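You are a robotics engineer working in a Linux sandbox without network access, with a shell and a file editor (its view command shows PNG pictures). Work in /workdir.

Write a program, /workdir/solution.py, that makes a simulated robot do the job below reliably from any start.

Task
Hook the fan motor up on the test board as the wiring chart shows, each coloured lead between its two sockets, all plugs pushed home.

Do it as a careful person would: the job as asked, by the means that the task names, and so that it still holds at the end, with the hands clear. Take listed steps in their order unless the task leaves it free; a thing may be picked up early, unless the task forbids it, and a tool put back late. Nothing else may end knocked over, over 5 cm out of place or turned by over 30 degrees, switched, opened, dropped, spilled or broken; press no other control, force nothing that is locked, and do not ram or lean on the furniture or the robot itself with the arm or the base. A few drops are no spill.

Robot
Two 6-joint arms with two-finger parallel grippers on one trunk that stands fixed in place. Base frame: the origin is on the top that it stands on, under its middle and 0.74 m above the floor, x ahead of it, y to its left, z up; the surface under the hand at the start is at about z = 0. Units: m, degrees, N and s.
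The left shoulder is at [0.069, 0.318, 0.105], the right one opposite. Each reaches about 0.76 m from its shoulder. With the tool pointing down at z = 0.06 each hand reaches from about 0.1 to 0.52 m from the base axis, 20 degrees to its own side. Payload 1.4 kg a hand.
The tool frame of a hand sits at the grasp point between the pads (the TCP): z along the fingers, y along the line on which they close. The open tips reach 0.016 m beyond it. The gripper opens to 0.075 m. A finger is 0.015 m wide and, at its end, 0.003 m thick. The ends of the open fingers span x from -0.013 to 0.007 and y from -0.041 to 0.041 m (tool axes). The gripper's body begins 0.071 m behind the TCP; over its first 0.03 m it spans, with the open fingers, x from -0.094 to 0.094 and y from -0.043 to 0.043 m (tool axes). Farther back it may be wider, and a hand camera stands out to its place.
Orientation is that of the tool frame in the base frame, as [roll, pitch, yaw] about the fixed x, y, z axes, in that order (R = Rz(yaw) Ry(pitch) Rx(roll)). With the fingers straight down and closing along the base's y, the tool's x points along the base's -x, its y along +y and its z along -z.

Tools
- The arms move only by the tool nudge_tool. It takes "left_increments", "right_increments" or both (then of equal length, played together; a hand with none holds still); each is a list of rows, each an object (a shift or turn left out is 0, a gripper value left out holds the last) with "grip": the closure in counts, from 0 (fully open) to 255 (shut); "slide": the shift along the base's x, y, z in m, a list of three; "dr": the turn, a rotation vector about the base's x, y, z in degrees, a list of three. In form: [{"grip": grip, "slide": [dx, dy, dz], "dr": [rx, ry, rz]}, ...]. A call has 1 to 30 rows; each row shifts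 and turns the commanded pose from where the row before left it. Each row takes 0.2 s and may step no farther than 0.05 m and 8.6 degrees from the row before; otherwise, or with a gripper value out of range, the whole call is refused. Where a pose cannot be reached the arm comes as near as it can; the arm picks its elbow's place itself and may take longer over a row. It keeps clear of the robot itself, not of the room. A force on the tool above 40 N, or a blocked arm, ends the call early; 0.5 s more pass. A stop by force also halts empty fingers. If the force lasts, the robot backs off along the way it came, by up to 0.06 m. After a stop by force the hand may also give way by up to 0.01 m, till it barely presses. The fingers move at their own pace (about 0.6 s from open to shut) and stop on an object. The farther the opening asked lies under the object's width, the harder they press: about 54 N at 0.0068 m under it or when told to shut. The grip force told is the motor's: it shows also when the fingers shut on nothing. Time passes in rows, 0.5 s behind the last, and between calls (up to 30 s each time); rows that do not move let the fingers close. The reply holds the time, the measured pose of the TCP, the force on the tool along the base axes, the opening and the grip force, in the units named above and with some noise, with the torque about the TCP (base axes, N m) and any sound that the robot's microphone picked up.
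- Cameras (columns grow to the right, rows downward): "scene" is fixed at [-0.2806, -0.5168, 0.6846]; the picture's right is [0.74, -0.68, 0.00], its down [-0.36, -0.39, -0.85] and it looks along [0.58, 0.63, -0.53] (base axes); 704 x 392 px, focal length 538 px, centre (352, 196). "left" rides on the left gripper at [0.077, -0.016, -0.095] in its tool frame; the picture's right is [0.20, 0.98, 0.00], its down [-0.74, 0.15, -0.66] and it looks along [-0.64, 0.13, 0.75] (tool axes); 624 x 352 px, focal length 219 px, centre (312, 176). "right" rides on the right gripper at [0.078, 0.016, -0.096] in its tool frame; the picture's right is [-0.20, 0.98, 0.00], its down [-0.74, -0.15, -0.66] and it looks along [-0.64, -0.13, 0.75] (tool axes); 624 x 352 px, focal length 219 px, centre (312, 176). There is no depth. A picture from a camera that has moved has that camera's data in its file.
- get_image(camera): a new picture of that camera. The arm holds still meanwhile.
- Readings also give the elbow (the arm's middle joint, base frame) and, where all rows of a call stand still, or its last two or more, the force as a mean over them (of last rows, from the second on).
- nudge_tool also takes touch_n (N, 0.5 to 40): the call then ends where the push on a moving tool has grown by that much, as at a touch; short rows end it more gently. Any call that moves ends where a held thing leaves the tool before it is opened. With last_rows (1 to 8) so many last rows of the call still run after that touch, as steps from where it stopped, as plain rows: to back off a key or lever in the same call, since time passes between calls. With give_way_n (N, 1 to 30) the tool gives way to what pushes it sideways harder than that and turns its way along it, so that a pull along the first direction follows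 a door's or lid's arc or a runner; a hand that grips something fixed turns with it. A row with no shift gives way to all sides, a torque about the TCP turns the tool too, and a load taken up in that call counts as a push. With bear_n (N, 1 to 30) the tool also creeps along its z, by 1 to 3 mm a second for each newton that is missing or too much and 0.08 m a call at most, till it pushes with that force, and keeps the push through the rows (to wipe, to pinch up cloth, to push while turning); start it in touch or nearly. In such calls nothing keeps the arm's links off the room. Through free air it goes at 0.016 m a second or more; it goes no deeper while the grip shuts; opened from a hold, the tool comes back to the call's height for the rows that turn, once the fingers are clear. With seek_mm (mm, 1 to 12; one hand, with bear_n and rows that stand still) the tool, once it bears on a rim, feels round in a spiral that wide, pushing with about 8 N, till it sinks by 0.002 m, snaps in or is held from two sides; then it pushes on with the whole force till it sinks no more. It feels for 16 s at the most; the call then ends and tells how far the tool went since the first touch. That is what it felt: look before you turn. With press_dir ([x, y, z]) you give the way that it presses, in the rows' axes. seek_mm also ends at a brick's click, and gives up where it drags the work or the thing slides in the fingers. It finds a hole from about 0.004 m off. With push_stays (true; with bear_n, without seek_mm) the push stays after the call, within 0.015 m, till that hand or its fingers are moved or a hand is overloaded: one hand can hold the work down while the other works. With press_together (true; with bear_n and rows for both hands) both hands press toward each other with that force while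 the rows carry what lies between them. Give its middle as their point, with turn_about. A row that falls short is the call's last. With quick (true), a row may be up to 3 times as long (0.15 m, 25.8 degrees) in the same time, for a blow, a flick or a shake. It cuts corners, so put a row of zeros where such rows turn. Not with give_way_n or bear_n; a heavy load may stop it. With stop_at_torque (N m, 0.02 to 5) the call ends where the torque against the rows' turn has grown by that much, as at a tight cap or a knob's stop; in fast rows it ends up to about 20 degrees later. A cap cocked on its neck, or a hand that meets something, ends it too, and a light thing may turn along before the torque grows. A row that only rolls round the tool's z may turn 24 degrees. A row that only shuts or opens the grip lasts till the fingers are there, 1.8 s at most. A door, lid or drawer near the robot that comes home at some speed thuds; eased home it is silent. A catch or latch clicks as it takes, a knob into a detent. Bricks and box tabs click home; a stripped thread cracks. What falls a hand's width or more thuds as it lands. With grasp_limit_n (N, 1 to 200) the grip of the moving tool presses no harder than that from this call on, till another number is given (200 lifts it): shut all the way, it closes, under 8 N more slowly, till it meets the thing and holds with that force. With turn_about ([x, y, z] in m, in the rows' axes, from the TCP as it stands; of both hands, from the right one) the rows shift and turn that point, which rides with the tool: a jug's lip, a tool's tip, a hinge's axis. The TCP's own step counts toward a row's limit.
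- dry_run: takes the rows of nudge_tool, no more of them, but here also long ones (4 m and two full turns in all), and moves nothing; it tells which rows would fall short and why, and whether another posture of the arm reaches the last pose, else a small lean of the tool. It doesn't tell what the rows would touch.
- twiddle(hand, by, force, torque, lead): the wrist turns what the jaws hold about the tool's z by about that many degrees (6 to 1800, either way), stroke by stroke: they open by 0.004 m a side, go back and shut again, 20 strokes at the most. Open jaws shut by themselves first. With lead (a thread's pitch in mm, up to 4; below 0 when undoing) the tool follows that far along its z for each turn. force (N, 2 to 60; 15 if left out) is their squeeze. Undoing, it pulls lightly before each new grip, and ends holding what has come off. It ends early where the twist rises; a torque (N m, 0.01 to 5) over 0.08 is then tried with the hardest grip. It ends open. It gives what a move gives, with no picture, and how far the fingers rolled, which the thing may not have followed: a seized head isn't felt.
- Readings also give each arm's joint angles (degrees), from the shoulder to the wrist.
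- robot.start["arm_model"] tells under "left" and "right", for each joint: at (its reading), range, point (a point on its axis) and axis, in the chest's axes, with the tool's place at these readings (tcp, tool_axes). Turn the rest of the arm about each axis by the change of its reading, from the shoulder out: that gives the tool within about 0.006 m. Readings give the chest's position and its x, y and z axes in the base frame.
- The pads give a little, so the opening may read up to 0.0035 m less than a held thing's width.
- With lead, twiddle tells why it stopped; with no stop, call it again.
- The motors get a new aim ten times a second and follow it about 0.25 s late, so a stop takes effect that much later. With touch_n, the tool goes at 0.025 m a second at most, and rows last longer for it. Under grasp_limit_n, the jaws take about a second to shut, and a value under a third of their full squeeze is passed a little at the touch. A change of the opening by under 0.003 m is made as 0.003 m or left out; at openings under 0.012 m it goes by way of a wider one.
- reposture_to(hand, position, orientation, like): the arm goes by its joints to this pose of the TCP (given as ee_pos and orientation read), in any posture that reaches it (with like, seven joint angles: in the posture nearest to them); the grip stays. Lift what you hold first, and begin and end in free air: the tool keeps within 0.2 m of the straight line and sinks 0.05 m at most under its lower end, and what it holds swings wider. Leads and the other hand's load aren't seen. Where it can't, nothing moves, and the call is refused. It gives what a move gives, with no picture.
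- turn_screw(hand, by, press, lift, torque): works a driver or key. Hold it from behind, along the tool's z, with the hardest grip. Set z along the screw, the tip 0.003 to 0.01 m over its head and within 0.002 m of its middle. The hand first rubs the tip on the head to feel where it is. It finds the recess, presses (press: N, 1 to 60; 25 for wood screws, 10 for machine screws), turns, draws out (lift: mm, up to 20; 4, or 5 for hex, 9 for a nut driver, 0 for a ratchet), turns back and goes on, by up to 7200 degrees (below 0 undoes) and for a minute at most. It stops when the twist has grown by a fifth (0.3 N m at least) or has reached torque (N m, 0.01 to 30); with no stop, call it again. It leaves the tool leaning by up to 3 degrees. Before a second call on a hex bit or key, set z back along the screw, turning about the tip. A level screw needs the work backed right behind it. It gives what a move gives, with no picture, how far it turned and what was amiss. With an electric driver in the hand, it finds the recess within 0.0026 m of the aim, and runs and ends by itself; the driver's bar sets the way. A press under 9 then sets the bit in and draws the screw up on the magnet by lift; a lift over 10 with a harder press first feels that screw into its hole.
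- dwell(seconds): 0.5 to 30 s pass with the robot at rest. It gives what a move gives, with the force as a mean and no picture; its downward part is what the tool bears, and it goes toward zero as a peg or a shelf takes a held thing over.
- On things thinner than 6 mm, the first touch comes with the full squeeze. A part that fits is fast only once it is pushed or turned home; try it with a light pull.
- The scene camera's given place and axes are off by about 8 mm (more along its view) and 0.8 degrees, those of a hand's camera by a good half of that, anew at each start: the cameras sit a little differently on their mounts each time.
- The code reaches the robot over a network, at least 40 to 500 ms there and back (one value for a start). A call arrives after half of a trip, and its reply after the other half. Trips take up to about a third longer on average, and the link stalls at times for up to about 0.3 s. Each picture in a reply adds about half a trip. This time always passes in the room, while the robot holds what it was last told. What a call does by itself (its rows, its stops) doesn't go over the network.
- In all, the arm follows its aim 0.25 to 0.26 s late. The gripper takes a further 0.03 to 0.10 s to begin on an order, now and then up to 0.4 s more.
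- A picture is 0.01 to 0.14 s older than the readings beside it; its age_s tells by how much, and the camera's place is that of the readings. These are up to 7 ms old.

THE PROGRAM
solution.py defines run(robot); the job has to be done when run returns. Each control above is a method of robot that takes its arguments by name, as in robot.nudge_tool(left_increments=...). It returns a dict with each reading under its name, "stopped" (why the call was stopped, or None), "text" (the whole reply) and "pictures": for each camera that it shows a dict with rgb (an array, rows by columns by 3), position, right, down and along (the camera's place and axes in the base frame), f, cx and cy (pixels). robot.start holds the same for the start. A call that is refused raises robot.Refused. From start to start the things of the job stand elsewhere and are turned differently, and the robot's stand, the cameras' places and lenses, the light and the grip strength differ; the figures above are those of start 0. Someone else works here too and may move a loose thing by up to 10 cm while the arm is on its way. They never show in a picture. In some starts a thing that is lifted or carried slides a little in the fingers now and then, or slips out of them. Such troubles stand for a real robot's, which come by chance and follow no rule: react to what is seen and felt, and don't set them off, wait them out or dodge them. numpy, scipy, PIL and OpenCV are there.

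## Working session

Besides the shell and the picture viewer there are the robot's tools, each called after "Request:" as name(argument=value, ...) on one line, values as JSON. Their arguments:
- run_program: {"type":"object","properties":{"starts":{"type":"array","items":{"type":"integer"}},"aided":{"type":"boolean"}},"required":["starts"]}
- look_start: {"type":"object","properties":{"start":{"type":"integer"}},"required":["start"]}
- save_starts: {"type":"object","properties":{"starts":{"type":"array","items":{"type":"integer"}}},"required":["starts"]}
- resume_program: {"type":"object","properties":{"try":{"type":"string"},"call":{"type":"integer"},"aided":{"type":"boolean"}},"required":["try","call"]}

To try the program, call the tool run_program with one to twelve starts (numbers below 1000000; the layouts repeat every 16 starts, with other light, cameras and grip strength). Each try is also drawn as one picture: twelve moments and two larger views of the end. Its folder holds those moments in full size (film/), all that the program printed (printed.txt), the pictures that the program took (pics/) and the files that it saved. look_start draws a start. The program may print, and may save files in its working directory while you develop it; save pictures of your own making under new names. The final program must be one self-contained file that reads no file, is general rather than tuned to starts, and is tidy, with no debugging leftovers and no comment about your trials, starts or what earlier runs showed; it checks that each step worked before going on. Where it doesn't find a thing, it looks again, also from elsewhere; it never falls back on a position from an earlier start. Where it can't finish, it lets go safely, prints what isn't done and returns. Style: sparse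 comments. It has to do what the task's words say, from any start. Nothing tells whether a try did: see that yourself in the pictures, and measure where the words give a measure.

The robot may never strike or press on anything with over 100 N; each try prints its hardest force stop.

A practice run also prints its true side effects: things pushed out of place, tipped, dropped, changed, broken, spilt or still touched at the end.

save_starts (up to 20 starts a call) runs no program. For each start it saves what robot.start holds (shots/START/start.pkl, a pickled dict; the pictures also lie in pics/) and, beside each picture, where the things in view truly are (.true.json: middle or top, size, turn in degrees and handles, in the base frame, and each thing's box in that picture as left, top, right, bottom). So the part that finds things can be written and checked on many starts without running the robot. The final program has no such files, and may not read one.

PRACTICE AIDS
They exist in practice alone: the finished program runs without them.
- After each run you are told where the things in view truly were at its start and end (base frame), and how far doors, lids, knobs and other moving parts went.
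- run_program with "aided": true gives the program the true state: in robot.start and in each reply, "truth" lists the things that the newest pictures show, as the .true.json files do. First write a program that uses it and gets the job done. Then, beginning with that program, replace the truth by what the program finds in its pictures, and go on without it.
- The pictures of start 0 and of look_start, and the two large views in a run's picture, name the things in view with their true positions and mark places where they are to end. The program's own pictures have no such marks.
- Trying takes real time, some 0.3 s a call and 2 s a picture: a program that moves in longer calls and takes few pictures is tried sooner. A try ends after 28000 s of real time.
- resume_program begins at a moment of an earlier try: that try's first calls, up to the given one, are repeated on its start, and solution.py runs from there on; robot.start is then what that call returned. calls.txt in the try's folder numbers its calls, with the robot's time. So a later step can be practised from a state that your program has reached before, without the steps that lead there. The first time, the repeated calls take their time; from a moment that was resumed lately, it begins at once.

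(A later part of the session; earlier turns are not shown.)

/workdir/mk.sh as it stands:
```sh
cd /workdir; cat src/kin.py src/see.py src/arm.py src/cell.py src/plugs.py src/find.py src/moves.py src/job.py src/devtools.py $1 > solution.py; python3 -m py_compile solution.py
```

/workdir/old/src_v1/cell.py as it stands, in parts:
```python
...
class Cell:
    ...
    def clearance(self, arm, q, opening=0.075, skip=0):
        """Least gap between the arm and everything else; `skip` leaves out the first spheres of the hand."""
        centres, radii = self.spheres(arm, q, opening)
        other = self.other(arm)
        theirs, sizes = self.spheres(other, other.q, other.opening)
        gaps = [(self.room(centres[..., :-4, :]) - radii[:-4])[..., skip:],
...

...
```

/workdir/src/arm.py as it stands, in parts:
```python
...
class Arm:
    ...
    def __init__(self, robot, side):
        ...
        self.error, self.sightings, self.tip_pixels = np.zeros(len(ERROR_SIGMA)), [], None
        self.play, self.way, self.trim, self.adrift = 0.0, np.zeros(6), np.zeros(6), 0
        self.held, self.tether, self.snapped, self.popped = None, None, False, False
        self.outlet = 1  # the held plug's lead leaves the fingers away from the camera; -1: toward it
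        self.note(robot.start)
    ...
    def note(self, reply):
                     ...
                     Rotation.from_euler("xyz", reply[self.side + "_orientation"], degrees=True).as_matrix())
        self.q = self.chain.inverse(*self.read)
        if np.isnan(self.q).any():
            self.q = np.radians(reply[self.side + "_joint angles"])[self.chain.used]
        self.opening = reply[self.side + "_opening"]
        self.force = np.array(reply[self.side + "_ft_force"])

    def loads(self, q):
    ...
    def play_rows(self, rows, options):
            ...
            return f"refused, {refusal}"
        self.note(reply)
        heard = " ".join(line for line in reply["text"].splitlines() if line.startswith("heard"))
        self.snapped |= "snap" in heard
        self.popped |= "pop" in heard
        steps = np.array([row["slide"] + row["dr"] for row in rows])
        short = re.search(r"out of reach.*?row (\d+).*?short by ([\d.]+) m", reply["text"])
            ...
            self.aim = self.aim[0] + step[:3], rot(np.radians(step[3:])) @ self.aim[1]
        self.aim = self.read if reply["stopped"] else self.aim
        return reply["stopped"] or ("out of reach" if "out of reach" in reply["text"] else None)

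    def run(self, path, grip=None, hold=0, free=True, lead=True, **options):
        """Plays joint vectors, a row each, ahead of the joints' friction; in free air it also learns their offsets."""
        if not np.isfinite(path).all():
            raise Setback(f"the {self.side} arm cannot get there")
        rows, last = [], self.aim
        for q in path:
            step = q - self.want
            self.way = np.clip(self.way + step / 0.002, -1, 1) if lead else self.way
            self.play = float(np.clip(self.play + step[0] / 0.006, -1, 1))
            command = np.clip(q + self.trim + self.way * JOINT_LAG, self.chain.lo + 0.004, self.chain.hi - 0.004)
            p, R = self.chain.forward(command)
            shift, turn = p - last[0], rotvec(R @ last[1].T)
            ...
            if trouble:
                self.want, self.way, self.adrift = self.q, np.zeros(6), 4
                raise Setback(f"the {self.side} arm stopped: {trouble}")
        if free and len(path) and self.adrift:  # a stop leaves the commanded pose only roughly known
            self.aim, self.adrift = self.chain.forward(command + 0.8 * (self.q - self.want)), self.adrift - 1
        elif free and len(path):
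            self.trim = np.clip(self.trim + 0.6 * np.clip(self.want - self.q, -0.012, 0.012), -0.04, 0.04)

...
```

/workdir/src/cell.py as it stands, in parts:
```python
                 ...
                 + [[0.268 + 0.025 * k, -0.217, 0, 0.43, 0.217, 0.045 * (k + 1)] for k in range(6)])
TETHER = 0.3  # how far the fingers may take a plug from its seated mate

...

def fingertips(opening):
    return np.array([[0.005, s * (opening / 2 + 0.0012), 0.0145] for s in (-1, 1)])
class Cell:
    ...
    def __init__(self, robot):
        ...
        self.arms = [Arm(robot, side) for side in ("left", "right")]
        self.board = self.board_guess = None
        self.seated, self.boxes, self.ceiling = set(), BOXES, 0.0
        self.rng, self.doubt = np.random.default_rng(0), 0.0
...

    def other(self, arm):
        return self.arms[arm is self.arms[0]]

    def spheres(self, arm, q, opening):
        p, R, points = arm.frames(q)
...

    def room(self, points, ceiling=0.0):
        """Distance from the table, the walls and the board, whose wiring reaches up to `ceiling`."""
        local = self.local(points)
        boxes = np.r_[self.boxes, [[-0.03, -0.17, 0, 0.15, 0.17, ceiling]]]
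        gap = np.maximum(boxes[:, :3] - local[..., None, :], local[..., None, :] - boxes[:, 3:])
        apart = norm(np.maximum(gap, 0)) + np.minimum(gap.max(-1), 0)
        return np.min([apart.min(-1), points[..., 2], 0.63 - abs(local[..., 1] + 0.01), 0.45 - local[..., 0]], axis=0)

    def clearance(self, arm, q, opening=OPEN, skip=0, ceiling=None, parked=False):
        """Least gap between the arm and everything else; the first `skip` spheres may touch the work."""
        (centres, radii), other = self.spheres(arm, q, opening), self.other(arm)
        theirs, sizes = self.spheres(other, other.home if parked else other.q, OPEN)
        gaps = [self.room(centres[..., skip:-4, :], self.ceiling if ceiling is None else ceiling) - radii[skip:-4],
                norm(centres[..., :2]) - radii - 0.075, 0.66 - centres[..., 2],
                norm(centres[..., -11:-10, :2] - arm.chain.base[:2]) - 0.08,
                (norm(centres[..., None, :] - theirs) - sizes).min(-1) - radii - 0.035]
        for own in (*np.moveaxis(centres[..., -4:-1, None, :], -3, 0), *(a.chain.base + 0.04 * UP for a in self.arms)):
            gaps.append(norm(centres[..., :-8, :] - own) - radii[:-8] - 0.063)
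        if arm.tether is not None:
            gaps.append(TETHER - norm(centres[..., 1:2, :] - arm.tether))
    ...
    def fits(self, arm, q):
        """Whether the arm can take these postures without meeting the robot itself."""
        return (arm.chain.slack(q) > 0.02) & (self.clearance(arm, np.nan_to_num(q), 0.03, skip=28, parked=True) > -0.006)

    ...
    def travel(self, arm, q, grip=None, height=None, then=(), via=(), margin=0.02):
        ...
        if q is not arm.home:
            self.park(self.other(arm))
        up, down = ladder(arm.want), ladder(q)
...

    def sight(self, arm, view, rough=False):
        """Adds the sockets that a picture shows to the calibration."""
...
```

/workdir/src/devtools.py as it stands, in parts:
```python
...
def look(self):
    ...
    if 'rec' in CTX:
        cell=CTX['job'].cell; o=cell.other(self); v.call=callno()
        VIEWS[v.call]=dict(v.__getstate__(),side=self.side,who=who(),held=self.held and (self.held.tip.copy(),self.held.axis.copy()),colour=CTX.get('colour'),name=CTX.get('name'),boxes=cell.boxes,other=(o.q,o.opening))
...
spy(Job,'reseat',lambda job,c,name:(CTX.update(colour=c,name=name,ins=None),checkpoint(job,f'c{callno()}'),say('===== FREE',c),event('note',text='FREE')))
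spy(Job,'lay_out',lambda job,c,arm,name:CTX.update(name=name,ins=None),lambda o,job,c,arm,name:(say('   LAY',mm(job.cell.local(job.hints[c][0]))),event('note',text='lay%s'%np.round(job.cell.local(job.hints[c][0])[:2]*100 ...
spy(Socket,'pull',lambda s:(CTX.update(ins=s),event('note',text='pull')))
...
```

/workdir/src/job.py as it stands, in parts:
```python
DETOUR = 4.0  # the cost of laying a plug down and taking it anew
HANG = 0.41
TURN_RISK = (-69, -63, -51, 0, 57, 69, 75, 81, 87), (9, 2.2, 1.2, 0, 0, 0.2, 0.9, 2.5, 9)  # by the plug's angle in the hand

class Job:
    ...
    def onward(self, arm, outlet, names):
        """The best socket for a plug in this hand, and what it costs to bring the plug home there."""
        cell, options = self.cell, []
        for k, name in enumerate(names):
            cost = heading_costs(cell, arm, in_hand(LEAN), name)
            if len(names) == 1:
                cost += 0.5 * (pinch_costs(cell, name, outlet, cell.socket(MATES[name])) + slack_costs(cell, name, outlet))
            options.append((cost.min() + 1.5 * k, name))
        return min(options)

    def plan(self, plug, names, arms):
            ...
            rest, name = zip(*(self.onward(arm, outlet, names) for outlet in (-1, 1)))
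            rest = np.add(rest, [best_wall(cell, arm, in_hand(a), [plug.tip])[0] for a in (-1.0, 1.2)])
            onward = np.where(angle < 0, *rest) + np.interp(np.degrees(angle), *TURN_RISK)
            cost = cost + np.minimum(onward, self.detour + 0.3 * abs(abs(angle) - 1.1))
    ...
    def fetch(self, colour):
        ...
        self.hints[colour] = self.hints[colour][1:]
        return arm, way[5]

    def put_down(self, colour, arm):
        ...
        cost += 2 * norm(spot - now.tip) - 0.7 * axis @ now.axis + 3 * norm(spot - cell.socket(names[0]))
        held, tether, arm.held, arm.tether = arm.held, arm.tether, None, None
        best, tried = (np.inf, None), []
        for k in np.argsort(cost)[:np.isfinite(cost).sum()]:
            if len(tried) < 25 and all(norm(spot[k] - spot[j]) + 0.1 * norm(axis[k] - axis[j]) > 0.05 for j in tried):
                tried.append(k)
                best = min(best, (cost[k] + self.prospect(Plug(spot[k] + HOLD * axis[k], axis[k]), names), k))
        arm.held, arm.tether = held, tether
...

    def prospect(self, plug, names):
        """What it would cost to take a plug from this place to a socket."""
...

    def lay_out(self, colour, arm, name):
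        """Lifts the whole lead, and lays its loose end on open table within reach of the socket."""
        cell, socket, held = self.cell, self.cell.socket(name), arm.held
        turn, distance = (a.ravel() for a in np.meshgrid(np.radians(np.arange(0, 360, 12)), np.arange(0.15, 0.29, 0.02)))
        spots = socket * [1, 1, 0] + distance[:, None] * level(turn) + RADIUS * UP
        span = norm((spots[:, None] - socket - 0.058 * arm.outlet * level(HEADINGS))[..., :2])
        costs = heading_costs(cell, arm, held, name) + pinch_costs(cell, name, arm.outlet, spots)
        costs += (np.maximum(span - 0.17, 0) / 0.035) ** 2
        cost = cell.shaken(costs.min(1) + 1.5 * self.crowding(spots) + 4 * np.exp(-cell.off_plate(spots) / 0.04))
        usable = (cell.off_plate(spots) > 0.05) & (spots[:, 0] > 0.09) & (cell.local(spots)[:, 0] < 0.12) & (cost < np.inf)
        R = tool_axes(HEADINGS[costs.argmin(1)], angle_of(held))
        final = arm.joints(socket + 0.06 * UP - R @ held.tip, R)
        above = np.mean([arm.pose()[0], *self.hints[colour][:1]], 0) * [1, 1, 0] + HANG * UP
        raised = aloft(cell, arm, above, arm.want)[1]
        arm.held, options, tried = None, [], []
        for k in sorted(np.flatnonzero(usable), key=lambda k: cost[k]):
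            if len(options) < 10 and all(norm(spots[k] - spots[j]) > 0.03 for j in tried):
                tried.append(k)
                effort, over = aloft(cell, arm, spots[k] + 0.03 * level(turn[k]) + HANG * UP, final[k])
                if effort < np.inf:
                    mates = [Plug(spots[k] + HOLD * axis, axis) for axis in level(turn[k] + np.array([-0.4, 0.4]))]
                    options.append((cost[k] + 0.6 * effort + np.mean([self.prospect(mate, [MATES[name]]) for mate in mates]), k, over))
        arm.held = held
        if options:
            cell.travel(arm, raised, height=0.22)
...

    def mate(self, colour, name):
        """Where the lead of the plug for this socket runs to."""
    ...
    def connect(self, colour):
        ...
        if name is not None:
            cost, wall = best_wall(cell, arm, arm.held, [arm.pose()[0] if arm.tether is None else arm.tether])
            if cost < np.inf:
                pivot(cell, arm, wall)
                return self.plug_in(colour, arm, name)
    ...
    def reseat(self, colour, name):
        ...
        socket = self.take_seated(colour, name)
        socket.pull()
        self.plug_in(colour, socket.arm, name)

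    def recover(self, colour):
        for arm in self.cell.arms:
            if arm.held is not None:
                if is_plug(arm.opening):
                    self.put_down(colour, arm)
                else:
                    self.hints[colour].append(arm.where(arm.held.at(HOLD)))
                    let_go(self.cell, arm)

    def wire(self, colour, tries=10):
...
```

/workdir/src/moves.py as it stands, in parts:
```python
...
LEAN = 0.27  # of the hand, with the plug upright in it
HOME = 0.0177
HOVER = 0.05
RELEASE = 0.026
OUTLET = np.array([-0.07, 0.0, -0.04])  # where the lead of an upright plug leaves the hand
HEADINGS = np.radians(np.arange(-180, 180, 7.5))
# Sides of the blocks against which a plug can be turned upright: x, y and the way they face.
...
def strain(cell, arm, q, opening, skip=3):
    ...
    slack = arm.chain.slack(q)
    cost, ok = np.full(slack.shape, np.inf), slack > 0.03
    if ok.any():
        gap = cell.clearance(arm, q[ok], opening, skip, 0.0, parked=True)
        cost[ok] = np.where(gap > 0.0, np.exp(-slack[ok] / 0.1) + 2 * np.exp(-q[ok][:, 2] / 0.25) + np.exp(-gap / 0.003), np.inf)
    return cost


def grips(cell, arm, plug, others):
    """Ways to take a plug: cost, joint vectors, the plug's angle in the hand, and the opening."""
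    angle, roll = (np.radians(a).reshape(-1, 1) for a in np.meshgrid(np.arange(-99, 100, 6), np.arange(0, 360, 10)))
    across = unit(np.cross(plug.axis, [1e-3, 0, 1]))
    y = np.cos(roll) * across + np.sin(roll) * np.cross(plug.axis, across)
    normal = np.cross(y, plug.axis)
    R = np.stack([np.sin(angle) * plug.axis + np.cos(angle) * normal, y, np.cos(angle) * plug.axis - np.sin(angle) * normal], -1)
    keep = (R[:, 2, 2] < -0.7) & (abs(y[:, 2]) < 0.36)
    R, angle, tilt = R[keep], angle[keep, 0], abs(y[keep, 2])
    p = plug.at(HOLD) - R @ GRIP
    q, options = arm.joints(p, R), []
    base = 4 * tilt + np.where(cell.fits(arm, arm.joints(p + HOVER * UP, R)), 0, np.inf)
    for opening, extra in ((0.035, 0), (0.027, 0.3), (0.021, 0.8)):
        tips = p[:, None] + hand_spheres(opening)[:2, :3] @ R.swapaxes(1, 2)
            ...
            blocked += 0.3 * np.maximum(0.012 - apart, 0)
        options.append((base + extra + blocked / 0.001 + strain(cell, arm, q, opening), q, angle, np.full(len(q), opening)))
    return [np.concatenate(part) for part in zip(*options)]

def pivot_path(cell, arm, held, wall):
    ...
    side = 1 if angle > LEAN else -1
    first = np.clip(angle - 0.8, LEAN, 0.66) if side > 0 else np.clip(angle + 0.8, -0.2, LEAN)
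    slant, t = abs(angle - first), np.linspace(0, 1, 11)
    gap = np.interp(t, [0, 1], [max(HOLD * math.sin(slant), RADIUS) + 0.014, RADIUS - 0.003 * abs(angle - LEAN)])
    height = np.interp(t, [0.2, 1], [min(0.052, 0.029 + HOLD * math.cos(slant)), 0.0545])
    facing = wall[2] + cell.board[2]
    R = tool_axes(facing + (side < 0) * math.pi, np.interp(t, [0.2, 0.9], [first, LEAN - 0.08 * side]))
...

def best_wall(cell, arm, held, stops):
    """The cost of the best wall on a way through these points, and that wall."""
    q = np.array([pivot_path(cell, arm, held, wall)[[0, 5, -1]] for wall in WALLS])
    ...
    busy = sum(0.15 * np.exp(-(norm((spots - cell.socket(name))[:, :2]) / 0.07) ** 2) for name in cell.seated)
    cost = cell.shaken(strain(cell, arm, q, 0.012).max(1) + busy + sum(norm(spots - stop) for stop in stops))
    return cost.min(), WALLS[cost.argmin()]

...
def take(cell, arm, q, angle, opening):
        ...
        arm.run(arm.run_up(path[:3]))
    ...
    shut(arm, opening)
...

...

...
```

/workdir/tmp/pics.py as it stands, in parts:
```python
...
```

```bash
cd /workdir && cat tmp/sub.py && cat > tmp/p7.py <<'E'
exec(open('/workdir/tmp/sub.py').read())
sub('src/arm.py',
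'''        self.play, self.way, self.trim, self.adrift = 0.0, np.zeros(6), np.zeros(6), 0
        self.held, self.tether, self.snapped, self.popped = None, None, False, False
''','''        self.play, self.way, self.trim, self.adrift = 0.0, np.zeros(6), np.zeros(6), False
        self.held, self.tether, self.snapped, self.snags = None, None, False, 0
        self.twin, self.barred = None, []
''',
'''        self.q = self.chain.inverse(*self.read)
        if np.isnan(self.q).any():
            self.q = np.radians(reply[self.side + "_joint angles"])[self.chain.used]
        self.opening = reply[self.side + "_opening"]
        self.force = np.array(reply[self.side + "_ft_force"])
''','''        self.q, self.angles = self.chain.inverse(*self.read), list(reply[self.side + "_joint angles"])
        if np.isnan(self.q).any():
            self.q = np.radians(self.angles)[self.chain.used]
        self.opening, self.time = reply[self.side + "_opening"], reply["time_s"]
        self.force = np.array(reply[self.side + "_ft_force"])
''',
'''        self.note(reply)
        heard = " ".join(line for line in reply["text"].splitlines() if line.startswith("heard"))
        self.snapped |= "snap" in heard
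        self.popped |= "pop" in heard
''','''        self.note(reply)
        self.snapped |= bool(re.search(r"heard.*snap", reply["text"]))
''',
'''        self.aim = self.read if reply["stopped"] else self.aim
        return reply["stopped"] or ("out of reach" if "out of reach" in reply["text"] else None)
''','''        self.aim = self.read if reply["stopped"] else self.aim
        return reply["stopped"] or ("out of reach" if "out of reach" in reply["text"] else None)

    def restart(self):
        """A stop leaves the commanded pose only roughly known; this sets it to where the hand is."""
        self.note(self.robot.dwell(seconds=0.5))
        p, R = self.read
        try:
            self.robot.reposture_to(hand=self.side, position=p.tolist(), like=self.angles,
                                    orientation=Rotation.from_matrix(R).as_euler("xyz", degrees=True).tolist())
            self.aim, self.adrift = self.read, False
        except self.robot.Refused as refusal:
            print(refusal)
''',
'''        rows, last = [], self.aim
''','''        free = free and len(path) > 0
        if free and self.adrift:
            self.restart()
        rows, last = [], self.aim
''',
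'''                self.want, self.way, self.adrift = self.q, np.zeros(6), 4
                raise Setback(f"the {self.side} arm stopped: {trouble}")
        if free and len(path) and self.adrift:  # a stop leaves the commanded pose only roughly known
            self.aim, self.adrift = self.chain.forward(command + 0.8 * (self.q - self.want)), self.adrift - 1
        elif free and len(path):
            self.trim''','''                self.want, self.way, self.adrift, self.twin.adrift = self.q, np.zeros(6), True, True
                self.snags += free and "force" in trouble
                self.barred += [self.q] * ("reach" in trouble)
                raise Setback(f"the {self.side} arm stopped: {trouble}")
        if free and norm(self.pose()[0] - self.pose(self.want)[0]) > 0.025:
            self.run(sweep(self.want, self.q), free=False)
            self.snags, self.adrift = self.snags + 1, True
            raise Setback(f"something holds the {self.side} hand back")
        if free:
            self.trim''',
'self.chain.lo + 0.004, self.chain.hi - 0.004','self.chain.lo + 0.012, self.chain.hi - 0.012')

sub('src/cell.py',
'''def fingertips(opening):''','''def hand_edges(opening):
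    """Points along the fingers' edges and the rim of the palm, which the spheres leave out."""
    t, s = (a.ravel() for a in np.meshgrid(np.linspace(0.15, 1, 11), [-1, -0.5, -0.01, 0.01, 0.5, 1]))
    y, z, rim = np.sign(s) * opening / 2 + s * (0.003 + 0.029 * t), 0.016 - 0.082 * t, np.linspace(-0.05, 0.05, 9)
    return np.r_[vector(-0.007 - 0.087 * t, y, z), vector(0.008, y, z)[abs(s) == 1],
                 vector(-0.094, rim, -0.066), vector(-0.094, rim, -0.09)]


def fingertips(opening):''',
'''        self.board = self.board_guess = None
''','''        self.arms[0].twin, self.arms[1].twin = self.arms[::-1]
        self.board = self.board_guess = None
''',
'''    def other(self, arm):
        return self.arms[arm is self.arms[0]]

''','',
'''        (centres, radii), other = self.spheres(arm, q, opening), self.other(arm)
        theirs, sizes = self.spheres(other, other.home if parked else other.q, OPEN)
''','''        centres, radii = self.spheres(arm, q, opening)
        theirs, sizes = self.spheres(arm.twin, arm.twin.home if parked else arm.twin.q, OPEN)
''',
'''norm(centres[..., :2]) - radii - 0.075, 0.66 - centres[..., 2],''','''norm(centres[..., :2]) - radii - 0.088, 0.72 - centres[..., 2],''',
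'''        for own in (*np.moveaxis(centres[..., -4:-1, None, :], -3, 0), *(a.chain.base + 0.04 * UP for a in self.arms)):
            gaps.append(norm(centres[..., :-8, :] - own) - radii[:-8] - 0.063)
''','''        own = [(centres[..., k:k + 1, :], 0.063) for k in (-4, -3, -2)] + [(a.chain.base + 0.06 * UP, 0.105) for a in self.arms]
        gaps += [norm(centres[..., :-8, :] - centre) - radii[:-8] - size for centre, size in own]
''',
'self.park(self.other(arm))','self.park(arm.twin)',
'''    def sight(self, arm, view, rough=False):''','''    def untangle(self, arm):
        """Gives slack to a lead that holds the hand back, opens wide and tips the hand every way."""
        near = np.clip(self.local(arm.pose()[0] + 0.08 * unit(arm.force)), [-0.05, -0.15, 0.17], [0.08, 0.15, 0.17])
        p = self.place(near + self.rng.uniform(-0.05, 0.05, (1500, 3)))
        R = tool_axes(bearing(p - arm.chain.base) + self.rng.uniform(-2, 2, 1500), *self.rng.uniform(-1.3, 1.3, (2, 1500)))
        q = arm.joints(p, R)
        arm.held, arm.tether, arm.snags = None, None, 0
        usable = self.fits(arm, q) & (self.clearance(arm, np.nan_to_num(q)) > 0)
        for down in self.rng.permutation([[1, 0, 0], [-1, 0, 0], [0, 1, 0], [0, -1, 0]])[:4 * usable.any()]:
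            posture = q[usable][np.argmin(R[usable, 2] @ down + 0.1 * norm(q[usable] - arm.want))]
            arm.run(self.route(arm, arm.want, posture, OPEN, 0.005), OPEN, hold=3, free=False)

    def sight(self, arm, view, rough=False):''')
sub('src/plugs.py','''        other = self.cell.other(arm)
        centres, radii = self.cell.spheres(other, other.q, other.opening)
''','''        centres, radii = self.cell.spheres(arm.twin, arm.twin.q, arm.twin.opening)
''')
sub('src/devtools.py','o=cell.other(self)','o=self.twin')
sub('tmp/load.py','o=cell.other(arm);','o=arm.twin=cell.arms[v.side=="left"];')
E
python3 tmp/p7.py; cat > tmp/e6.py <<'E'
exec(open('/workdir/tmp/load.py').read())
# how near did the hand's spheres get to the own base without / with complaint
rows=[]
for d in sorted(glob.glob('/workdir/runs/027_*')):
    r=Run(d); cell=r.job().cell
    for a in cell.arms: a.held=None
    for i,(n,kw,x) in enumerate(r.log):
        if n=='nudge_tool':
            arm=cell.arms['right_increments' in kw]; arm.note(x); c,rad=cell.spheres(arm,arm.q,arm.opening)
            g=norm(c[:-8]-arm.chain.base-.06*UP)-rad[:-8]; g2=norm(c[:,:2])-rad
            rows.append(("robot's body" in x['text'],g.min(),g.argmin(),g2.min(),g2.argmin()))
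rows=np.array(rows)
for bad in (1,0):
    s=rows[rows[:,0]==bad]; print('bad' if bad else 'ok','base',[(int(a*1000),int(b)) for a,b in sorted(s[:,1:3].tolist())[:40:1 if bad else 2]]); print('  trunk',[(int(a*1000),int(b)) for a,b in sorted(s[:,3:5].tolist())[:10]])
E
python3 tmp/e6.py
```

```text
def sub(f,*pairs):
    s=open('/workdir/'+f).read()
    for a,b in zip(pairs[::2],pairs[1::2]):
        assert s.count(a)==1,(f,a,s.count(a)); s=s.replace(a,b)
    open('/workdir/'+f,'w').write(s)
bad base [(70, 8), (72, 8), (74, 17), (74, 7), (75, 18), (77, 17), (79, 17), (80, 7), (83, 17), (85, 18), (85, 17), (86, 17), (100, 18), (100, 18), (102, 1), (102, 18), (118, 13), (119, 13), (119, 13)]
  trunk [(74, 12), (77, 12), (79, 23), (80, 23), (81, 23), (82, 22), (83, 7), (83, 23), (93, 7), (102, 23)]
ok base [(68, 8), (71, 7), (76, 3), (79, 2), (79, 7), (80, 12), (82, 14), (84, 14), (85, 17), (86, 14), (86, 14), (86, 17), (87, 2), (87, 14), (88, 12), (88, 5), (89, 14), (91, 17), (91, 17), (92, 8)]
  trunk [(37, 7), (42, 7), (44, 8), (50, 11), (61, 11), (63, 8), (63, 7), (64, 5), (64, 5), (65, 8)]
```

```bash
cd /workdir && cat > tmp/p7b.py <<'E'
exec(open('/workdir/tmp/sub.py').read())
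sub('src/cell.py',
'''(a.chain.base + 0.06 * UP, 0.105) for a in self.arms]
''','''(a.chain.base + 0.05 * UP, 0.07) for a in self.arms]
        gaps.append(norm(centres[..., CAMERA, :] - arm.chain.base - 0.06 * UP) - 0.128)
''',
'''TETHER = 0.3  #''','''CAMERA = slice(17, 19)  # of an arm's spheres
TETHER = 0.3  #''',
'(arm.chain.slack(q) > 0.02) & (self.clearance','(arm.chain.slack(q) > 0.035) & (self.clearance')
sub('src/moves.py',
'''OUTLET = np.array([-0.07, 0.0, -0.04])  # where the lead of an upright plug leaves the hand
''','''OUTLET = np.array([-0.056, 0.0, 0.0])  # a held plug's lead hangs down from about here
HANG = 0.47  # from this height a whole lead hangs clear of the wiring
''',
'''    cost, ok = np.full(slack.shape, np.inf), slack > 0.03
''','''    cost, ok = np.full(slack.shape, np.inf), slack > 0.04
''',
'''np.exp(-gap / 0.003), np.inf)
    return cost
''','''np.exp(-gap / 0.003), np.inf)
    return cost + sum(3.0 * (abs(q - posture).max(-1) < 0.25) for posture in arm.barred)


def scrape(cell, p, R, opening):
    """Cost of low poses in which the hand may rest on an edge of the board, or get under a lead that is plugged in."""
    edges = hand_edges(opening)
    points = p[:, None] + edges @ R.swapaxes(1, 2)
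    gap = (cell.apart(points, BOXES[:6]) - np.minimum(0.06 * norm(edges - GRIP), 0.005)).min(1)
    hooks = p[:, None] + np.array([[-0.094, 0, -0.09], [0.082, 0, -0.1]]) @ R.swapaxes(1, 2)
    return (np.where(gap > 0, np.exp(-abs(gap) / 0.003), np.inf)
            + sum(0.3 * np.exp(-(norm(hooks - cell.socket(name) - 0.02 * UP).min(1) / 0.07) ** 2) for name in cell.seated))
''',
'''    p = plug.at(HOLD) - R @ GRIP
    q, options = arm.joints(p, R), []
    base = 4 * tilt + np.where(cell.fits(arm, arm.joints(p + HOVER * UP, R)), 0, np.inf)
''','''    p = plug.at(HOLD) - R @ GRIP
    q, options = arm.joints(p, R), []
    base = 7 * tilt + np.where(cell.fits(arm, arm.joints(p + HOVER * UP, R)), 0, np.inf)
''',
'''        options.append((base + extra + blocked / 0.001 + strain(cell, arm, q, opening), q, angle, np.full(len(q), opening)))
''','''        cost = base + extra + blocked / 0.001 + strain(cell, arm, q, opening)
        ok = cost < np.inf
        cost[ok] += scrape(cell, p[ok] + 0.002 * UP, R[ok], opening)
        options.append((cost, q, angle, np.full(len(q), opening)))
''',
'''    gap = np.interp(t, [0, 1], [max(HOLD * math.sin(slant), RADIUS) + 0.014, RADIUS - 0.003 * abs(angle - LEAN)])
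    height = np.interp(t, [0.2, 1], [min(0.052, 0.029 + HOLD * math.cos(slant)), 0.0545])
''','''    gap = np.interp(t, [0, 1], [max(HOLD * math.sin(slant), RADIUS) + 0.014, RADIUS - 0.003 * abs(angle - LEAN)])
    height = np.interp(t, [0.3, 0.9], [min(0.052, 0.025 + HOLD * math.cos(slant)), 0.0545])
''',
'''def best_wall(cell, arm, held, stops):
    """The cost of the best wall on a way through these points, and that wall."""''',
'''def best_wall(cell, arm, held, start, anchor):
    """The cost of the best wall for a plug that comes from `start`, and that wall."""''',
'''    cost = cell.shaken(strain(cell, arm, q, 0.012).max(1) + busy + sum(norm(spots - stop) for stop in stops))
''','''    way = norm((spots - (start if anchor is None else anchor))[:, :2])
    slack = 0 if anchor is None else 0.8 * np.exp(-(way / 0.09) ** 2)
    cost = cell.shaken(strain(cell, arm, q, 0.012).max(1) + busy + way + slack)
''',
'''    arm.run(path[3:], free=False)
''','''    arm.run([*path[3:], arm.press(path[-1], GRIP, -1.5 * UP)], free=False)
''',
'''    turn, shift = cell.rng.normal(size=(2, 2500, 3)) * [[[0.6] * 3], [[0.02, 0.02, 0.015]]]
''','''    turn, shift = cell.rng.normal(size=(2, 2500, 3)) * [[[0.7] * 3], [[0.015, 0.015, 0.01]]]
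''',
'''(norm(shift) / 0.04) ** 2
''','''(norm(shift) / 0.03) ** 2
''',
'''def carry(cell, arm, q, height=None, then=()):
    """Takes a held plug to q. A lead whose other end is plugged in goes high over that end, clear of the other plugs."""
    via = []
    if arm.tether is not None and norm(arm.pose(q)[0] - arm.pose()[0]) > 0.05:
        cost, top = aloft(cell, arm, arm.tether + 0.27 * UP, (arm.want + q) / 2)
''','''def gently(path):
    """Half as fast, and smoothed over one swing of a hanging lead."""
    path = np.repeat(path, [6] + [2] * (len(path) - 2) + [6], axis=0)
    return np.mean([path[k:len(path) - 5 + k] for k in range(6)], 0)


def hoist(cell, arm, start, spot, outward, then):
    """Lifts a whole lead off `start` and lays its far plug on a spot, pointing outward, on the way to a posture."""
    stops = [aloft(cell, arm, start * [1, 1, 0] + HANG * UP, arm.want)]
    for out, height, share in ((0.03, HANG, 1), (0.03, 0.34, 0.3), (-0.03, 0.25, 0.5)):
        point = (spot + out * outward) * [1, 1, 0] + height * UP
        stops.append(aloft(cell, arm, point, stops[-1][1] + share * (then - stops[-1][1])))
    stops = [q for cost, q in stops if cost < np.inf]
    if len(stops) < 3:
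        raise Setback(f"the {arm.side} arm cannot lift the lead over there")
    path = gently([stops[0], *cell.tour(arm, stops, arm.opening, 0.035)])
    cell.travel(arm, stops[0], height=0.2, then=8 * stops[:1])
    arm.run(path)


def carry(cell, arm, q, height=None, then=()):
    """Takes a held plug to q. A lead whose other end is plugged in goes high over that end, clear of the other plugs."""
    via = []
    if arm.tether is not None and norm(arm.pose(q)[0] - arm.pose()[0]) > 0.05:
        cost, top = aloft(cell, arm, arm.tether + 0.235 * UP, (arm.want + q) / 2)
''',
'enumerate((12, 12, 12, 22))','enumerate((12, 12, 12, 17, 12, 17))',
'((7, 0), (12, 0), (12, 0.11), (17, 0.12), (22, 0.12))','((7, 0), (12, 0), (12, 0.11), (17, 0.12))',
'''        self.arm.popped = False
''','')
sub('src/cell.py',
'''    def room(self, points, ceiling=0.0):
        """Distance from the table, the walls and the board, whose wiring reaches up to `ceiling`."""
        local = self.local(points)
        boxes = np.r_[self.boxes, [[-0.03, -0.17, 0, 0.15, 0.17, ceiling]]]
        gap = np.maximum(boxes[:, :3] - local[..., None, :], local[..., None, :] - boxes[:, 3:])
        apart = norm(np.maximum(gap, 0)) + np.minimum(gap.max(-1), 0)
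        return np.min([apart.min(-1), points[..., 2],''','''    def apart(self, points, boxes):
        local = self.local(points)[..., None, :]
        gap = np.maximum(boxes[:, :3] - local, local - boxes[:, 3:])
        return (norm(np.maximum(gap, 0)) + np.minimum(gap.max(-1), 0)).min(-1)

    def room(self, points, ceiling=0.0):
        """Distance from the table, the walls and the board, whose wiring reaches up to `ceiling`."""
        local, boxes = self.local(points), np.r_[self.boxes, [[-0.03, -0.17, 0, 0.15, 0.17, ceiling]]]
        return np.min([self.apart(points, boxes), points[..., 2],''')
E
python3 tmp/p7b.py
```

```text
(no output)
```

```bash
cd /workdir && cat > tmp/p7c.py <<'E'
exec(open('/workdir/tmp/sub.py').read())
sub('src/moves.py',
'''    first = np.clip(angle - 0.8, LEAN, 0.66) if side > 0 else np.clip(angle + 0.8, -0.2, LEAN)
''','''    most = 0.55 if VAR['pivot'] == 2 else 0.8
    first = np.clip(angle - most, LEAN, 0.66) if side > 0 else np.clip(angle + most, -0.2, LEAN)
''',
'''    height = np.interp(t, [0.3, 0.9], [min(0.052, 0.025 + HOLD * math.cos(slant)), 0.0545])
''','''    height = np.interp(t, [0.2, 0.65], [min(0.052, 0.0225 + HOLD * math.cos(slant)), 0.0545])
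    if VAR['pivot'] == 0 or side < 0:
        height = np.interp(t, [0.2, 1], [min(0.052, 0.029 + HOLD * math.cos(slant)), 0.0545])
''',
'''HOME = 0.0177
''','''HOME = 0.0177
VAR = {'pivot': 1}
''')
s=open('/workdir/src/job.py').read()
a,b=s.index('    def lay_out('),s.index('    def mate(')
s=s[:a]+'''    def lay_out(self, colour, arm, name):
        """Lifts the whole lead, and lays its loose end on open table within reach of the socket."""
        cell, socket, held = self.cell, self.cell.socket(name), arm.held
        turn, distance = (a.ravel() for a in np.meshgrid(np.radians(np.arange(0, 360, 12)), np.arange(0.15, 0.29, 0.02)))
        spots = socket * [1, 1, 0] + distance[:, None] * level(turn) + RADIUS * UP
        span = norm((spots[:, None] - socket - 0.058 * arm.outlet * level(HEADINGS))[..., :2])
        costs = heading_costs(cell, arm, held, name) + pinch_costs(cell, name, arm.outlet, spots)
        costs += (np.maximum(span - 0.17, 0) / 0.035) ** 2
        cost = cell.shaken(costs.min(1) + 1.5 * self.crowding(spots) + 6 * np.exp(-cell.off_plate(spots) / 0.05))
        usable = (cell.off_plate(spots) > 0.05) & (spots[:, 0] > 0.08) & (cell.local(spots)[:, 0] < 0.12) & (cost < np.inf)
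        R = tool_axes(HEADINGS[costs.argmin(1)], angle_of(held))
        final = arm.joints(socket + 0.06 * UP - R @ held.tip, R)
        arm.held, options = None, []
        for k in sorted(np.flatnonzero(usable), key=lambda k: cost[k]):
            if len(options) < 12 and all(norm(spots[k] - spots[j]) > 0.03 for _, j in options):
                options.append((cost[k] + self.prospect(spots[k], turn[k], [MATES[name]]), k))
        arm.held = held
        start = np.mean([arm.pose()[0], *self.hints[colour][:1]], 0)
        for _, k in sorted(options)[:3]:
            if hoist(cell, arm, start, spots[k], level(turn[k]), final[k]):
                self.hints[colour] = [spots[k]]
                return

'''+s[b:]
a,b=s.index('    def prospect('),s.index('    def lay_out(')
s=s[:a]+'''    def prospect(self, spot, turn, names):
        """What it would cost to bring a plug to a socket that lies about here and points about this way."""
        costs = []
        for along, across, twist in ((-0.015, 0, 0), (0.005, 0.02, 0.4), (0.005, -0.02, -0.4)):
            axis = level(turn + twist)
            plug = Plug(spot + rot(turn * UP) @ [along, across, 0] + HOLD * axis, axis)
            way = self.plan(plug, names, self.cell.arms)
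            costs.append(min(way[0] + 2 * (way[-1] is None), 12))
        return np.mean(costs)

'''+s[b:]
open('/workdir/src/job.py','w').write(s)
sub('src/moves.py',
'''    stops = [q for cost, q in stops if cost < np.inf]
    if len(stops) < 3:
        raise Setback(f"the {arm.side} arm cannot lift the lead over there")
    path = gently([stops[0], *cell.tour(arm, stops, arm.opening, 0.035)])
    cell.travel(arm, stops[0], height=0.2, then=8 * stops[:1])
    arm.run(path)
''','''    if stops[0][0] + stops[1][0] == np.inf:
        return False
    stops = [q for cost, q in stops if cost < np.inf]
    cell.travel(arm, stops[0], height=0.2, then=8 * stops[:1])
    arm.run(gently([stops[0], *cell.tour(arm, stops, arm.opening, 0.035)]))
    return True
''')
sub('src/job.py',
'HANG = 0.41\n','',
'(-69, -63, -51, 0, 57, 69, 75, 81, 87), (9, 2.2, 1.2, 0, 0, 0.2, 0.9, 2.5, 9)','(-69, -63, -45, 0, 57, 63, 75, 81, 87), (9, 2.8, 1.7, 0, 0, 0.7, 1.5, 3, 9)',
'''            cost = heading_costs(cell, arm, in_hand(LEAN), name)
            if len(names) == 1:
                cost += 0.5 * (pinch_costs(cell, name, outlet, cell.socket(MATES[name])) + slack_costs(cell, name, outlet))
            options.append((cost.min() + 1.5 * k, name))
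''','''            cost = np.array([heading_costs(cell, arm, in_hand(LEAN + outlet * rest), name) for rest in (0.05, 0.25)])
            if len(names) == 1:
                cost += 0.3 * (pinch_costs(cell, name, outlet, cell.socket(MATES[name])) + slack_costs(cell, name, outlet))
            options.append((cost.min(1).mean() + 1.5 * k, name))
''',
'''        cell, options = self.cell, []
        for k, name in enumerate(names):
''','''        cell, options = self.cell, []
        for k, name in enumerate(names):
''',
'''            rest = np.add(rest, [best_wall(cell, arm, in_hand(a), [plug.tip])[0] for a in (-1.0, 1.2)])
''','''            anchor = cell.socket(MATES[names[0]]) if len(names) == 1 else None
            rest = np.add(rest, [best_wall(cell, arm, in_hand(a), plug.tip, anchor)[0] for a in (-0.9, 1.1)])
''',
'''        return arm, way[5]
''','''        return arm, way[5] if arm.opening > 0.0112 else None
''',
'''        held, tether, arm.held, arm.tether = arm.held, arm.tether, None, None
''','''        ok = cost < np.inf
        cost[ok] += scrape(cell, *arm.pose(q[ok]), RELEASE)
        held, tether, arm.held, arm.tether = arm.held, arm.tether, None, None
''',
'len(tried) < 25','len(tried) < 20',
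'self.prospect(Plug(spot[k] + HOLD * axis[k], axis[k]), names)','self.prospect(spot[k], bearing(axis[k]), names)',
'''            cost, wall = best_wall(cell, arm, arm.held, [arm.pose()[0] if arm.tether is None else arm.tether])
            if cost < np.inf:
''','''            cost, wall = best_wall(cell, arm, arm.held, arm.pose()[0], arm.tether)
            if cost < np.inf:
                self.bring_along(colour, arm, wall)
''',
'''    def mate(self, colour, name):''','''    def bring_along(self, colour, arm, wall):
        """A loose lead that would be dragged across the wiring on the way to a wall is lifted over it."""
        cell, ends = self.cell, [arm.pose()[0], *self.hints[colour][:1]]
        if arm.tether is None and cell.seated and cell.local(ends[-1])[1] * wall[1] < 0:
            outward = level(cell.board[2] + math.copysign(2.0, wall[1]))
            spot = cell.place([*wall[:2], RADIUS]) + 0.15 * outward
            if hoist(cell, arm, np.mean(ends, 0), spot, outward, pivot_path(cell, arm, arm.held, wall)[0]):
                self.hints[colour] = [spot]

    def mate(self, colour, name):''',
'''        socket.pull()
        self.plug_in(colour, socket.arm, name)
''','''        socket.pull()
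        self.hints[colour] = []
        self.plug_in(colour, socket.arm, self.onward(socket.arm, 1, self.vacant(colour))[1])
''',
'''            if arm.held is not None:
                if is_plug(arm.opening):
                    self.put_down(colour, arm)
                else:
                    self.hints[colour].append(arm.where(arm.held.at(HOLD)))
                    let_go(self.cell, arm)
''','''            if arm.snags > (arm.held is not None):
                self.cell.untangle(arm)
            elif arm.held is not None and is_plug(arm.opening):
                self.put_down(colour, arm)
            elif arm.held is not None:
                self.hints[colour].append(arm.where(arm.held.at(HOLD)))
                let_go(self.cell, arm)
''')
sub('src/moves.py','''    arm.held = arm.tether = None
    arm.run(cell''','''    arm.held, arm.tether, arm.snags = None, None, 0
    arm.run(cell''')
sub('src/devtools.py',"lambda o,job,c,arm,name:(say('   LAY'","lambda o,job,c,arm,name:job.hints[c] and (say('   LAY'")
E
python3 tmp/p7c.py; export OMP_NUM_THREADS=1; (timeout 560 python3 tmp/k3.py 0 3 > tmp/o1.txt 2>&1 &  timeout 560 python3 tmp/k3.py 4 8 > tmp/o2.txt 2>&1; wait); cat tmp/o1.txt tmp/o2.txt | cut -c1-220
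```

```text
== 0 [0.3  0.25 0.  ] [[-100, -20, 80, 45], [10, -20, 80, 45]]
  pur r-63 PUT[-12 -12] l57 w4 lay[-19 -15] B h-112 p0.0 l57 w7 AUX h-82 p0.0 
  bla l75 w11 lay[-21 -16] A h-98 p0.0 l57 w7 RUN h-82 p0.0 
  red l57 w10 lay[-21 -15] 3 h-82 p0.0 l57 w7 HI h-90 p0.1 
  yel r-81 PUT[-11 -12] l63 w7 lay[-17 -14] 2 h-75 p0.0 l69 w6 MID h-90 p0.1 
  whi l69 w6 lay[-17 -11] 1 h-75 p0.0 l69 w10 LOW h-90 p0.1 
  bro l63 w11 lay[-14  21] IN h60 p0.0 l75 w10 L h-53 p0.0 
  blu l75 w4 lay[-17  28] N h75 p0.0 l57 w6 COM h75 p0.1 
  t 717 calls 248 cpu 52
== 3 [ 0.3  -0.18  0.  ] [[0, -35, 95, 45], [-90, -20, 80, 45]]
  blu r57 w4 lay[-19  11] N h120 p0.0 r57 w7 COM h75 p0.1 
  bro l57 w6 lay[-17   4] L h-82 p0.0 r69 w1 IN h68 p0.0 
  whi l-63 PUT[-11   1] r57 w1 lay[-19  10] 1 h90 p0.0 r57 w0 LOW h105 p0.6 
  yel r57 w0 NOLAY 2 h-38 p0.0 r63 w4 MID h105 p0.6 
  red r81 w1 lay[-17   7] 3 h75 p0.0 r69 w4 HI h105 p0.6 
  bla l-63 PUT[-13   7] r63 w4 lay[-11 -30] A h-53 p0.0 r57 w6 RUN h-75 p0.2 
  pur r63 w4 lay[-14 -31] B h-60 p0.0 r57 w7 AUX h-82 p0.0 
  t 731 calls 254 cpu 51
== 4 [ 0.29 -0.08  0.  ] [[-30, -35, 95, 45], [-70, -20, 80, 45]]
  blu r57 w4 NOLAY N h0 p1.3 r57 w7 COM h75 p0.1 
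  bro l57 w6 lay[-15  -5] L h-60 p0.0 r75 w1 IN h75 p0.0 
  whi l57 w6 lay[-19  -2] 1 h-98 p0.0 r63 w0 LOW h98 p0.8 
  yel r57 w0 lay[-19  -2] 2 h112 p0.0 r57 w0 MID h105 p0.6 
  red l57 w6 NOLAY !socket 3 is out of reach PUT[ 0 29] l57 w6 NOLAY !socket 3 is out of reach PUT[-7 24] l57 w6 NOLAY !socket 3 is out of reach PUT[-12  22] l57 w7 NOLAY !socket 3 is out of reach PUT[-3 30] l57 w7 NOLAY
  bla l63 PUT[-16  21] l63 PUT[-13  14] r81 w1 lay[ -6 -32] A h-38 p0.0 r57 w7 RUN h-60 p0.7 
  pur r57 w5 lay[ -6 -33] B h-38 p0.0 r57 w7 AUX h-68 p0.5 
  t 781 calls 281 cpu 103
== 8 [0.3  0.02 0.  ] [[-40, -35, 95, 45], [-40, -35, 95, 45]]
  pur r57 w0 lay[  2 -34] B h-15 p0.0 r57 w1 AUX h-30 p1.7 
  bla l57 w6 lay[ -2 -35] A h-60 p0.0 r57 w0 RUN h-15 p2.1 
  red l57 w6 lay[-19 -14] 3 h-90 p0.0 l57 w7 HI h-68 p0.9 
  yel r57 w0 lay[-19   7] 2 h90 p0.0 l57 w6 MID h-90 p0.1 
  whi l57 w6 lay[-19   6] 1 h-120 p0.0 l57 w6 LOW h-90 p0.1 
  bro l57 w6 lay[-19   5] IN h-112 p0.0 l57 w6 L h-75 p0.0 
  blu r63 PUT[-15 -12] r63 PUT[-18   6] l63 w6 lay[-2 36] N h38 p0.0 l57 w6 COM h45 p1.1 
  t 724 calls 251 cpu 48
```

```bash
cd /workdir && cat > tmp/e7.py <<'E'
exec(open('/workdir/tmp/load.py').read()); exec(open('/workdir/sim.py').read())
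sim=Sim(4); job=Job(sim); cell=job.cell; cell.locate_board(); arm=cell.arms[1]; arm.held=in_hand(LEAN)
for w in (0,4):
    near=pivot_path(cell,arm,in_hand(1.),WALLS[w])[-1]; print('wall',w,np.degrees(near).round())
    for x in (.1,0,-.1,-.2):
        o=[]
        for y in np.arange(.3,-.35,-.1):
            c,q=aloft(cell,arm,cell.place([x,y,HANG]),near); R=arm.pose(q)[1]
            o.append('%4.1f/%3.0f/%4.1f'%(c,np.degrees(np.arccos(-R[2,2])),-R[2,0]))
        print(x,' '.join(o))
E
python3 tmp/e7.py
```

```text
wall 0 [ 14.  -0. 118.  52.  93.  13.]
0.1  1.2/ 93/ 0.5  0.8/ 97/ 0.5  0.8/ 71/ 0.5  0.6/ 78/ 0.5  0.6/ 85/ 0.5  0.6/ 72/ 0.4  0.5/ 83/ 0.4
0  1.2/ 99/ 0.3  1.0/ 91/-0.1  0.9/ 77/ 0.1  0.7/ 78/ 0.5  1.1/ 82/ 0.0  1.4/ 89/ 0.1  1.3/ 80/ 0.4
-0.1  inf/ 11/ 0.2  1.6/ 77/ 0.8  1.7/ 80/ 0.2  1.3/ 84/ 0.4  inf/ 11/ 0.2  inf/ 11/ 0.2  inf/ 11/ 0.2
-0.2  inf/ 11/ 0.2  inf/ 11/ 0.2  inf/ 11/ 0.2  inf/ 11/ 0.2  inf/ 11/ 0.2  inf/ 11/ 0.2  inf/ 11/ 0.2
wall 4 [ 10. -13. 128.  66. 101. 100.]
0.1  1.3/ 92/ 0.1  1.0/ 96/-0.1  0.7/ 86/-0.1  0.6/ 83/-0.1  0.6/ 71/-0.4  0.5/ 71/-0.0  0.4/ 83/-0.2
0  1.4/ 92/-0.2  1.2/ 82/-0.2  0.9/ 82/-0.2  0.8/ 74/-0.2  1.0/ 71/-0.4  0.9/ 92/-0.5  0.8/ 86/ 0.1
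-0.1  3.2/101/-0.8  1.8/120/-0.0  1.7/109/ 0.5  1.0/ 85/-0.6  inf/ 11/ 0.2  inf/ 11/ 0.2  inf/ 11/ 0.2
-0.2  inf/ 11/ 0.2  3.2/ 77/ 0.1  inf/ 11/ 0.2  inf/ 11/ 0.2  inf/ 11/ 0.2  inf/ 11/ 0.2  inf/ 11/ 0.2
```

```bash
cd /workdir && cat > tmp/p7d.py <<'E'
exec(open('/workdir/tmp/sub.py').read())
sub('src/moves.py','''    turn, shift = cell.rng.normal(size=(2, 2500, 3)) * [[[0.7] * 3], [[0.015, 0.015, 0.01]]]
    R = rot(turn) @ arm.pose(near)[1]
''','''    turn, shift = cell.rng.normal(size=(2, 12000, 3)) * [[[1] * 3], [[0.015, 0.015, 0.01]]]
    R = rot(turn * np.linspace(0.3, 2, len(turn))[:, None]) @ arm.pose(near)[1]
''',
'''    ok = np.flatnonzero(arm.chain.slack(q) > 0.12)
    if not len(ok):''','''    ok = np.flatnonzero(arm.chain.slack(q) > 0.12)
    ok = ok[np.argsort(cost[ok])[:400]]
    if not len(ok):''')
sub('src/job.py','for rest in (0.05, 0.25)]','for rest in (-0.03, 0.25)]')
E
python3 tmp/p7d.py; sed -i "s|o.append('%4.1f/%3.0f/%4.1f'%(c,np.degrees(np.arccos(-R\[2,2\])),-R\[2,0\]))|o.append('%4.1f/%3.0f/%4.1f'%(c,np.degrees(np.arccos(-R[2,2])),-R[2,0])); (x==-.2 and w==0) and print('   ',np.degrees(q).round())|" tmp/e7.py; python3 tmp/e7.py
```

```text
wall 0 [ 14.  -0. 118.  52.  93.  13.]
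0.1  1.0/108/ 0.5  0.8/ 80/ 0.6  0.7/ 84/ 0.3  0.5/ 78/ 0.4  0.6/ 87/ 0.5  0.5/ 83/ 0.4  0.6/ 73/ 0.5
0  1.1/ 90/ 0.5  0.8/ 84/ 0.5  0.7/ 88/ 0.5  0.6/ 80/ 0.5  1.0/ 77/ 0.6  1.1/ 92/ 0.0  1.0/ 94/ 0.6
-0.1  1.3/ 94/ 0.0  1.1/105/ 0.5  1.0/ 92/ 0.3  1.0/ 96/ 0.5  2.4/145/ 0.6  inf/ 11/ 0.2  inf/ 11/ 0.2
    [ 14.  -0. 118.  52.  93.  13.]
    [ 63.   2.  95. -39.  21. -67.]
    [ 14.  -0. 118.  52.  93.  13.]
    [ 47. -45. 141. -58.  43. -83.]
    [ 14.  -0. 118.  52.  93.  13.]
    [ 14.  -0. 118.  52.  93.  13.]
    [ 14.  -0. 118.  52.  93.  13.]
-0.2  inf/ 11/ 0.2  2.0/101/-0.1  inf/ 11/ 0.2  1.5/123/-0.5  inf/ 11/ 0.2  inf/ 11/ 0.2  inf/ 11/ 0.2
wall 4 [ 10. -13. 128.  66. 101. 100.]
0.1  1.1/ 99/-0.2  0.7/ 95/-0.1  0.7/ 82/ 0.3  0.5/ 78/ 0.3  0.5/ 89/-0.1  0.5/ 78/-0.3  0.5/ 79/ 0.1
0  1.3/ 92/-0.2  1.0/ 72/-0.3  0.9/ 84/-0.1  0.7/ 87/-0.1  0.8/ 83/ 0.5  1.1/ 81/ 0.1  0.9/ 90/-0.2
-0.1  1.9/ 88/ 0.5  1.6/ 85/ 0.4  1.4/ 93/ 0.5  1.0/ 73/-0.6  2.2/151/ 0.5  inf/ 11/ 0.2  3.2/151/ 0.4
-0.2  inf/ 11/ 0.2  2.2/104/-0.1  2.7/ 97/ 0.2  2.2/106/ 0.1  inf/ 11/ 0.2  inf/ 11/ 0.2  inf/ 11/ 0.2
```

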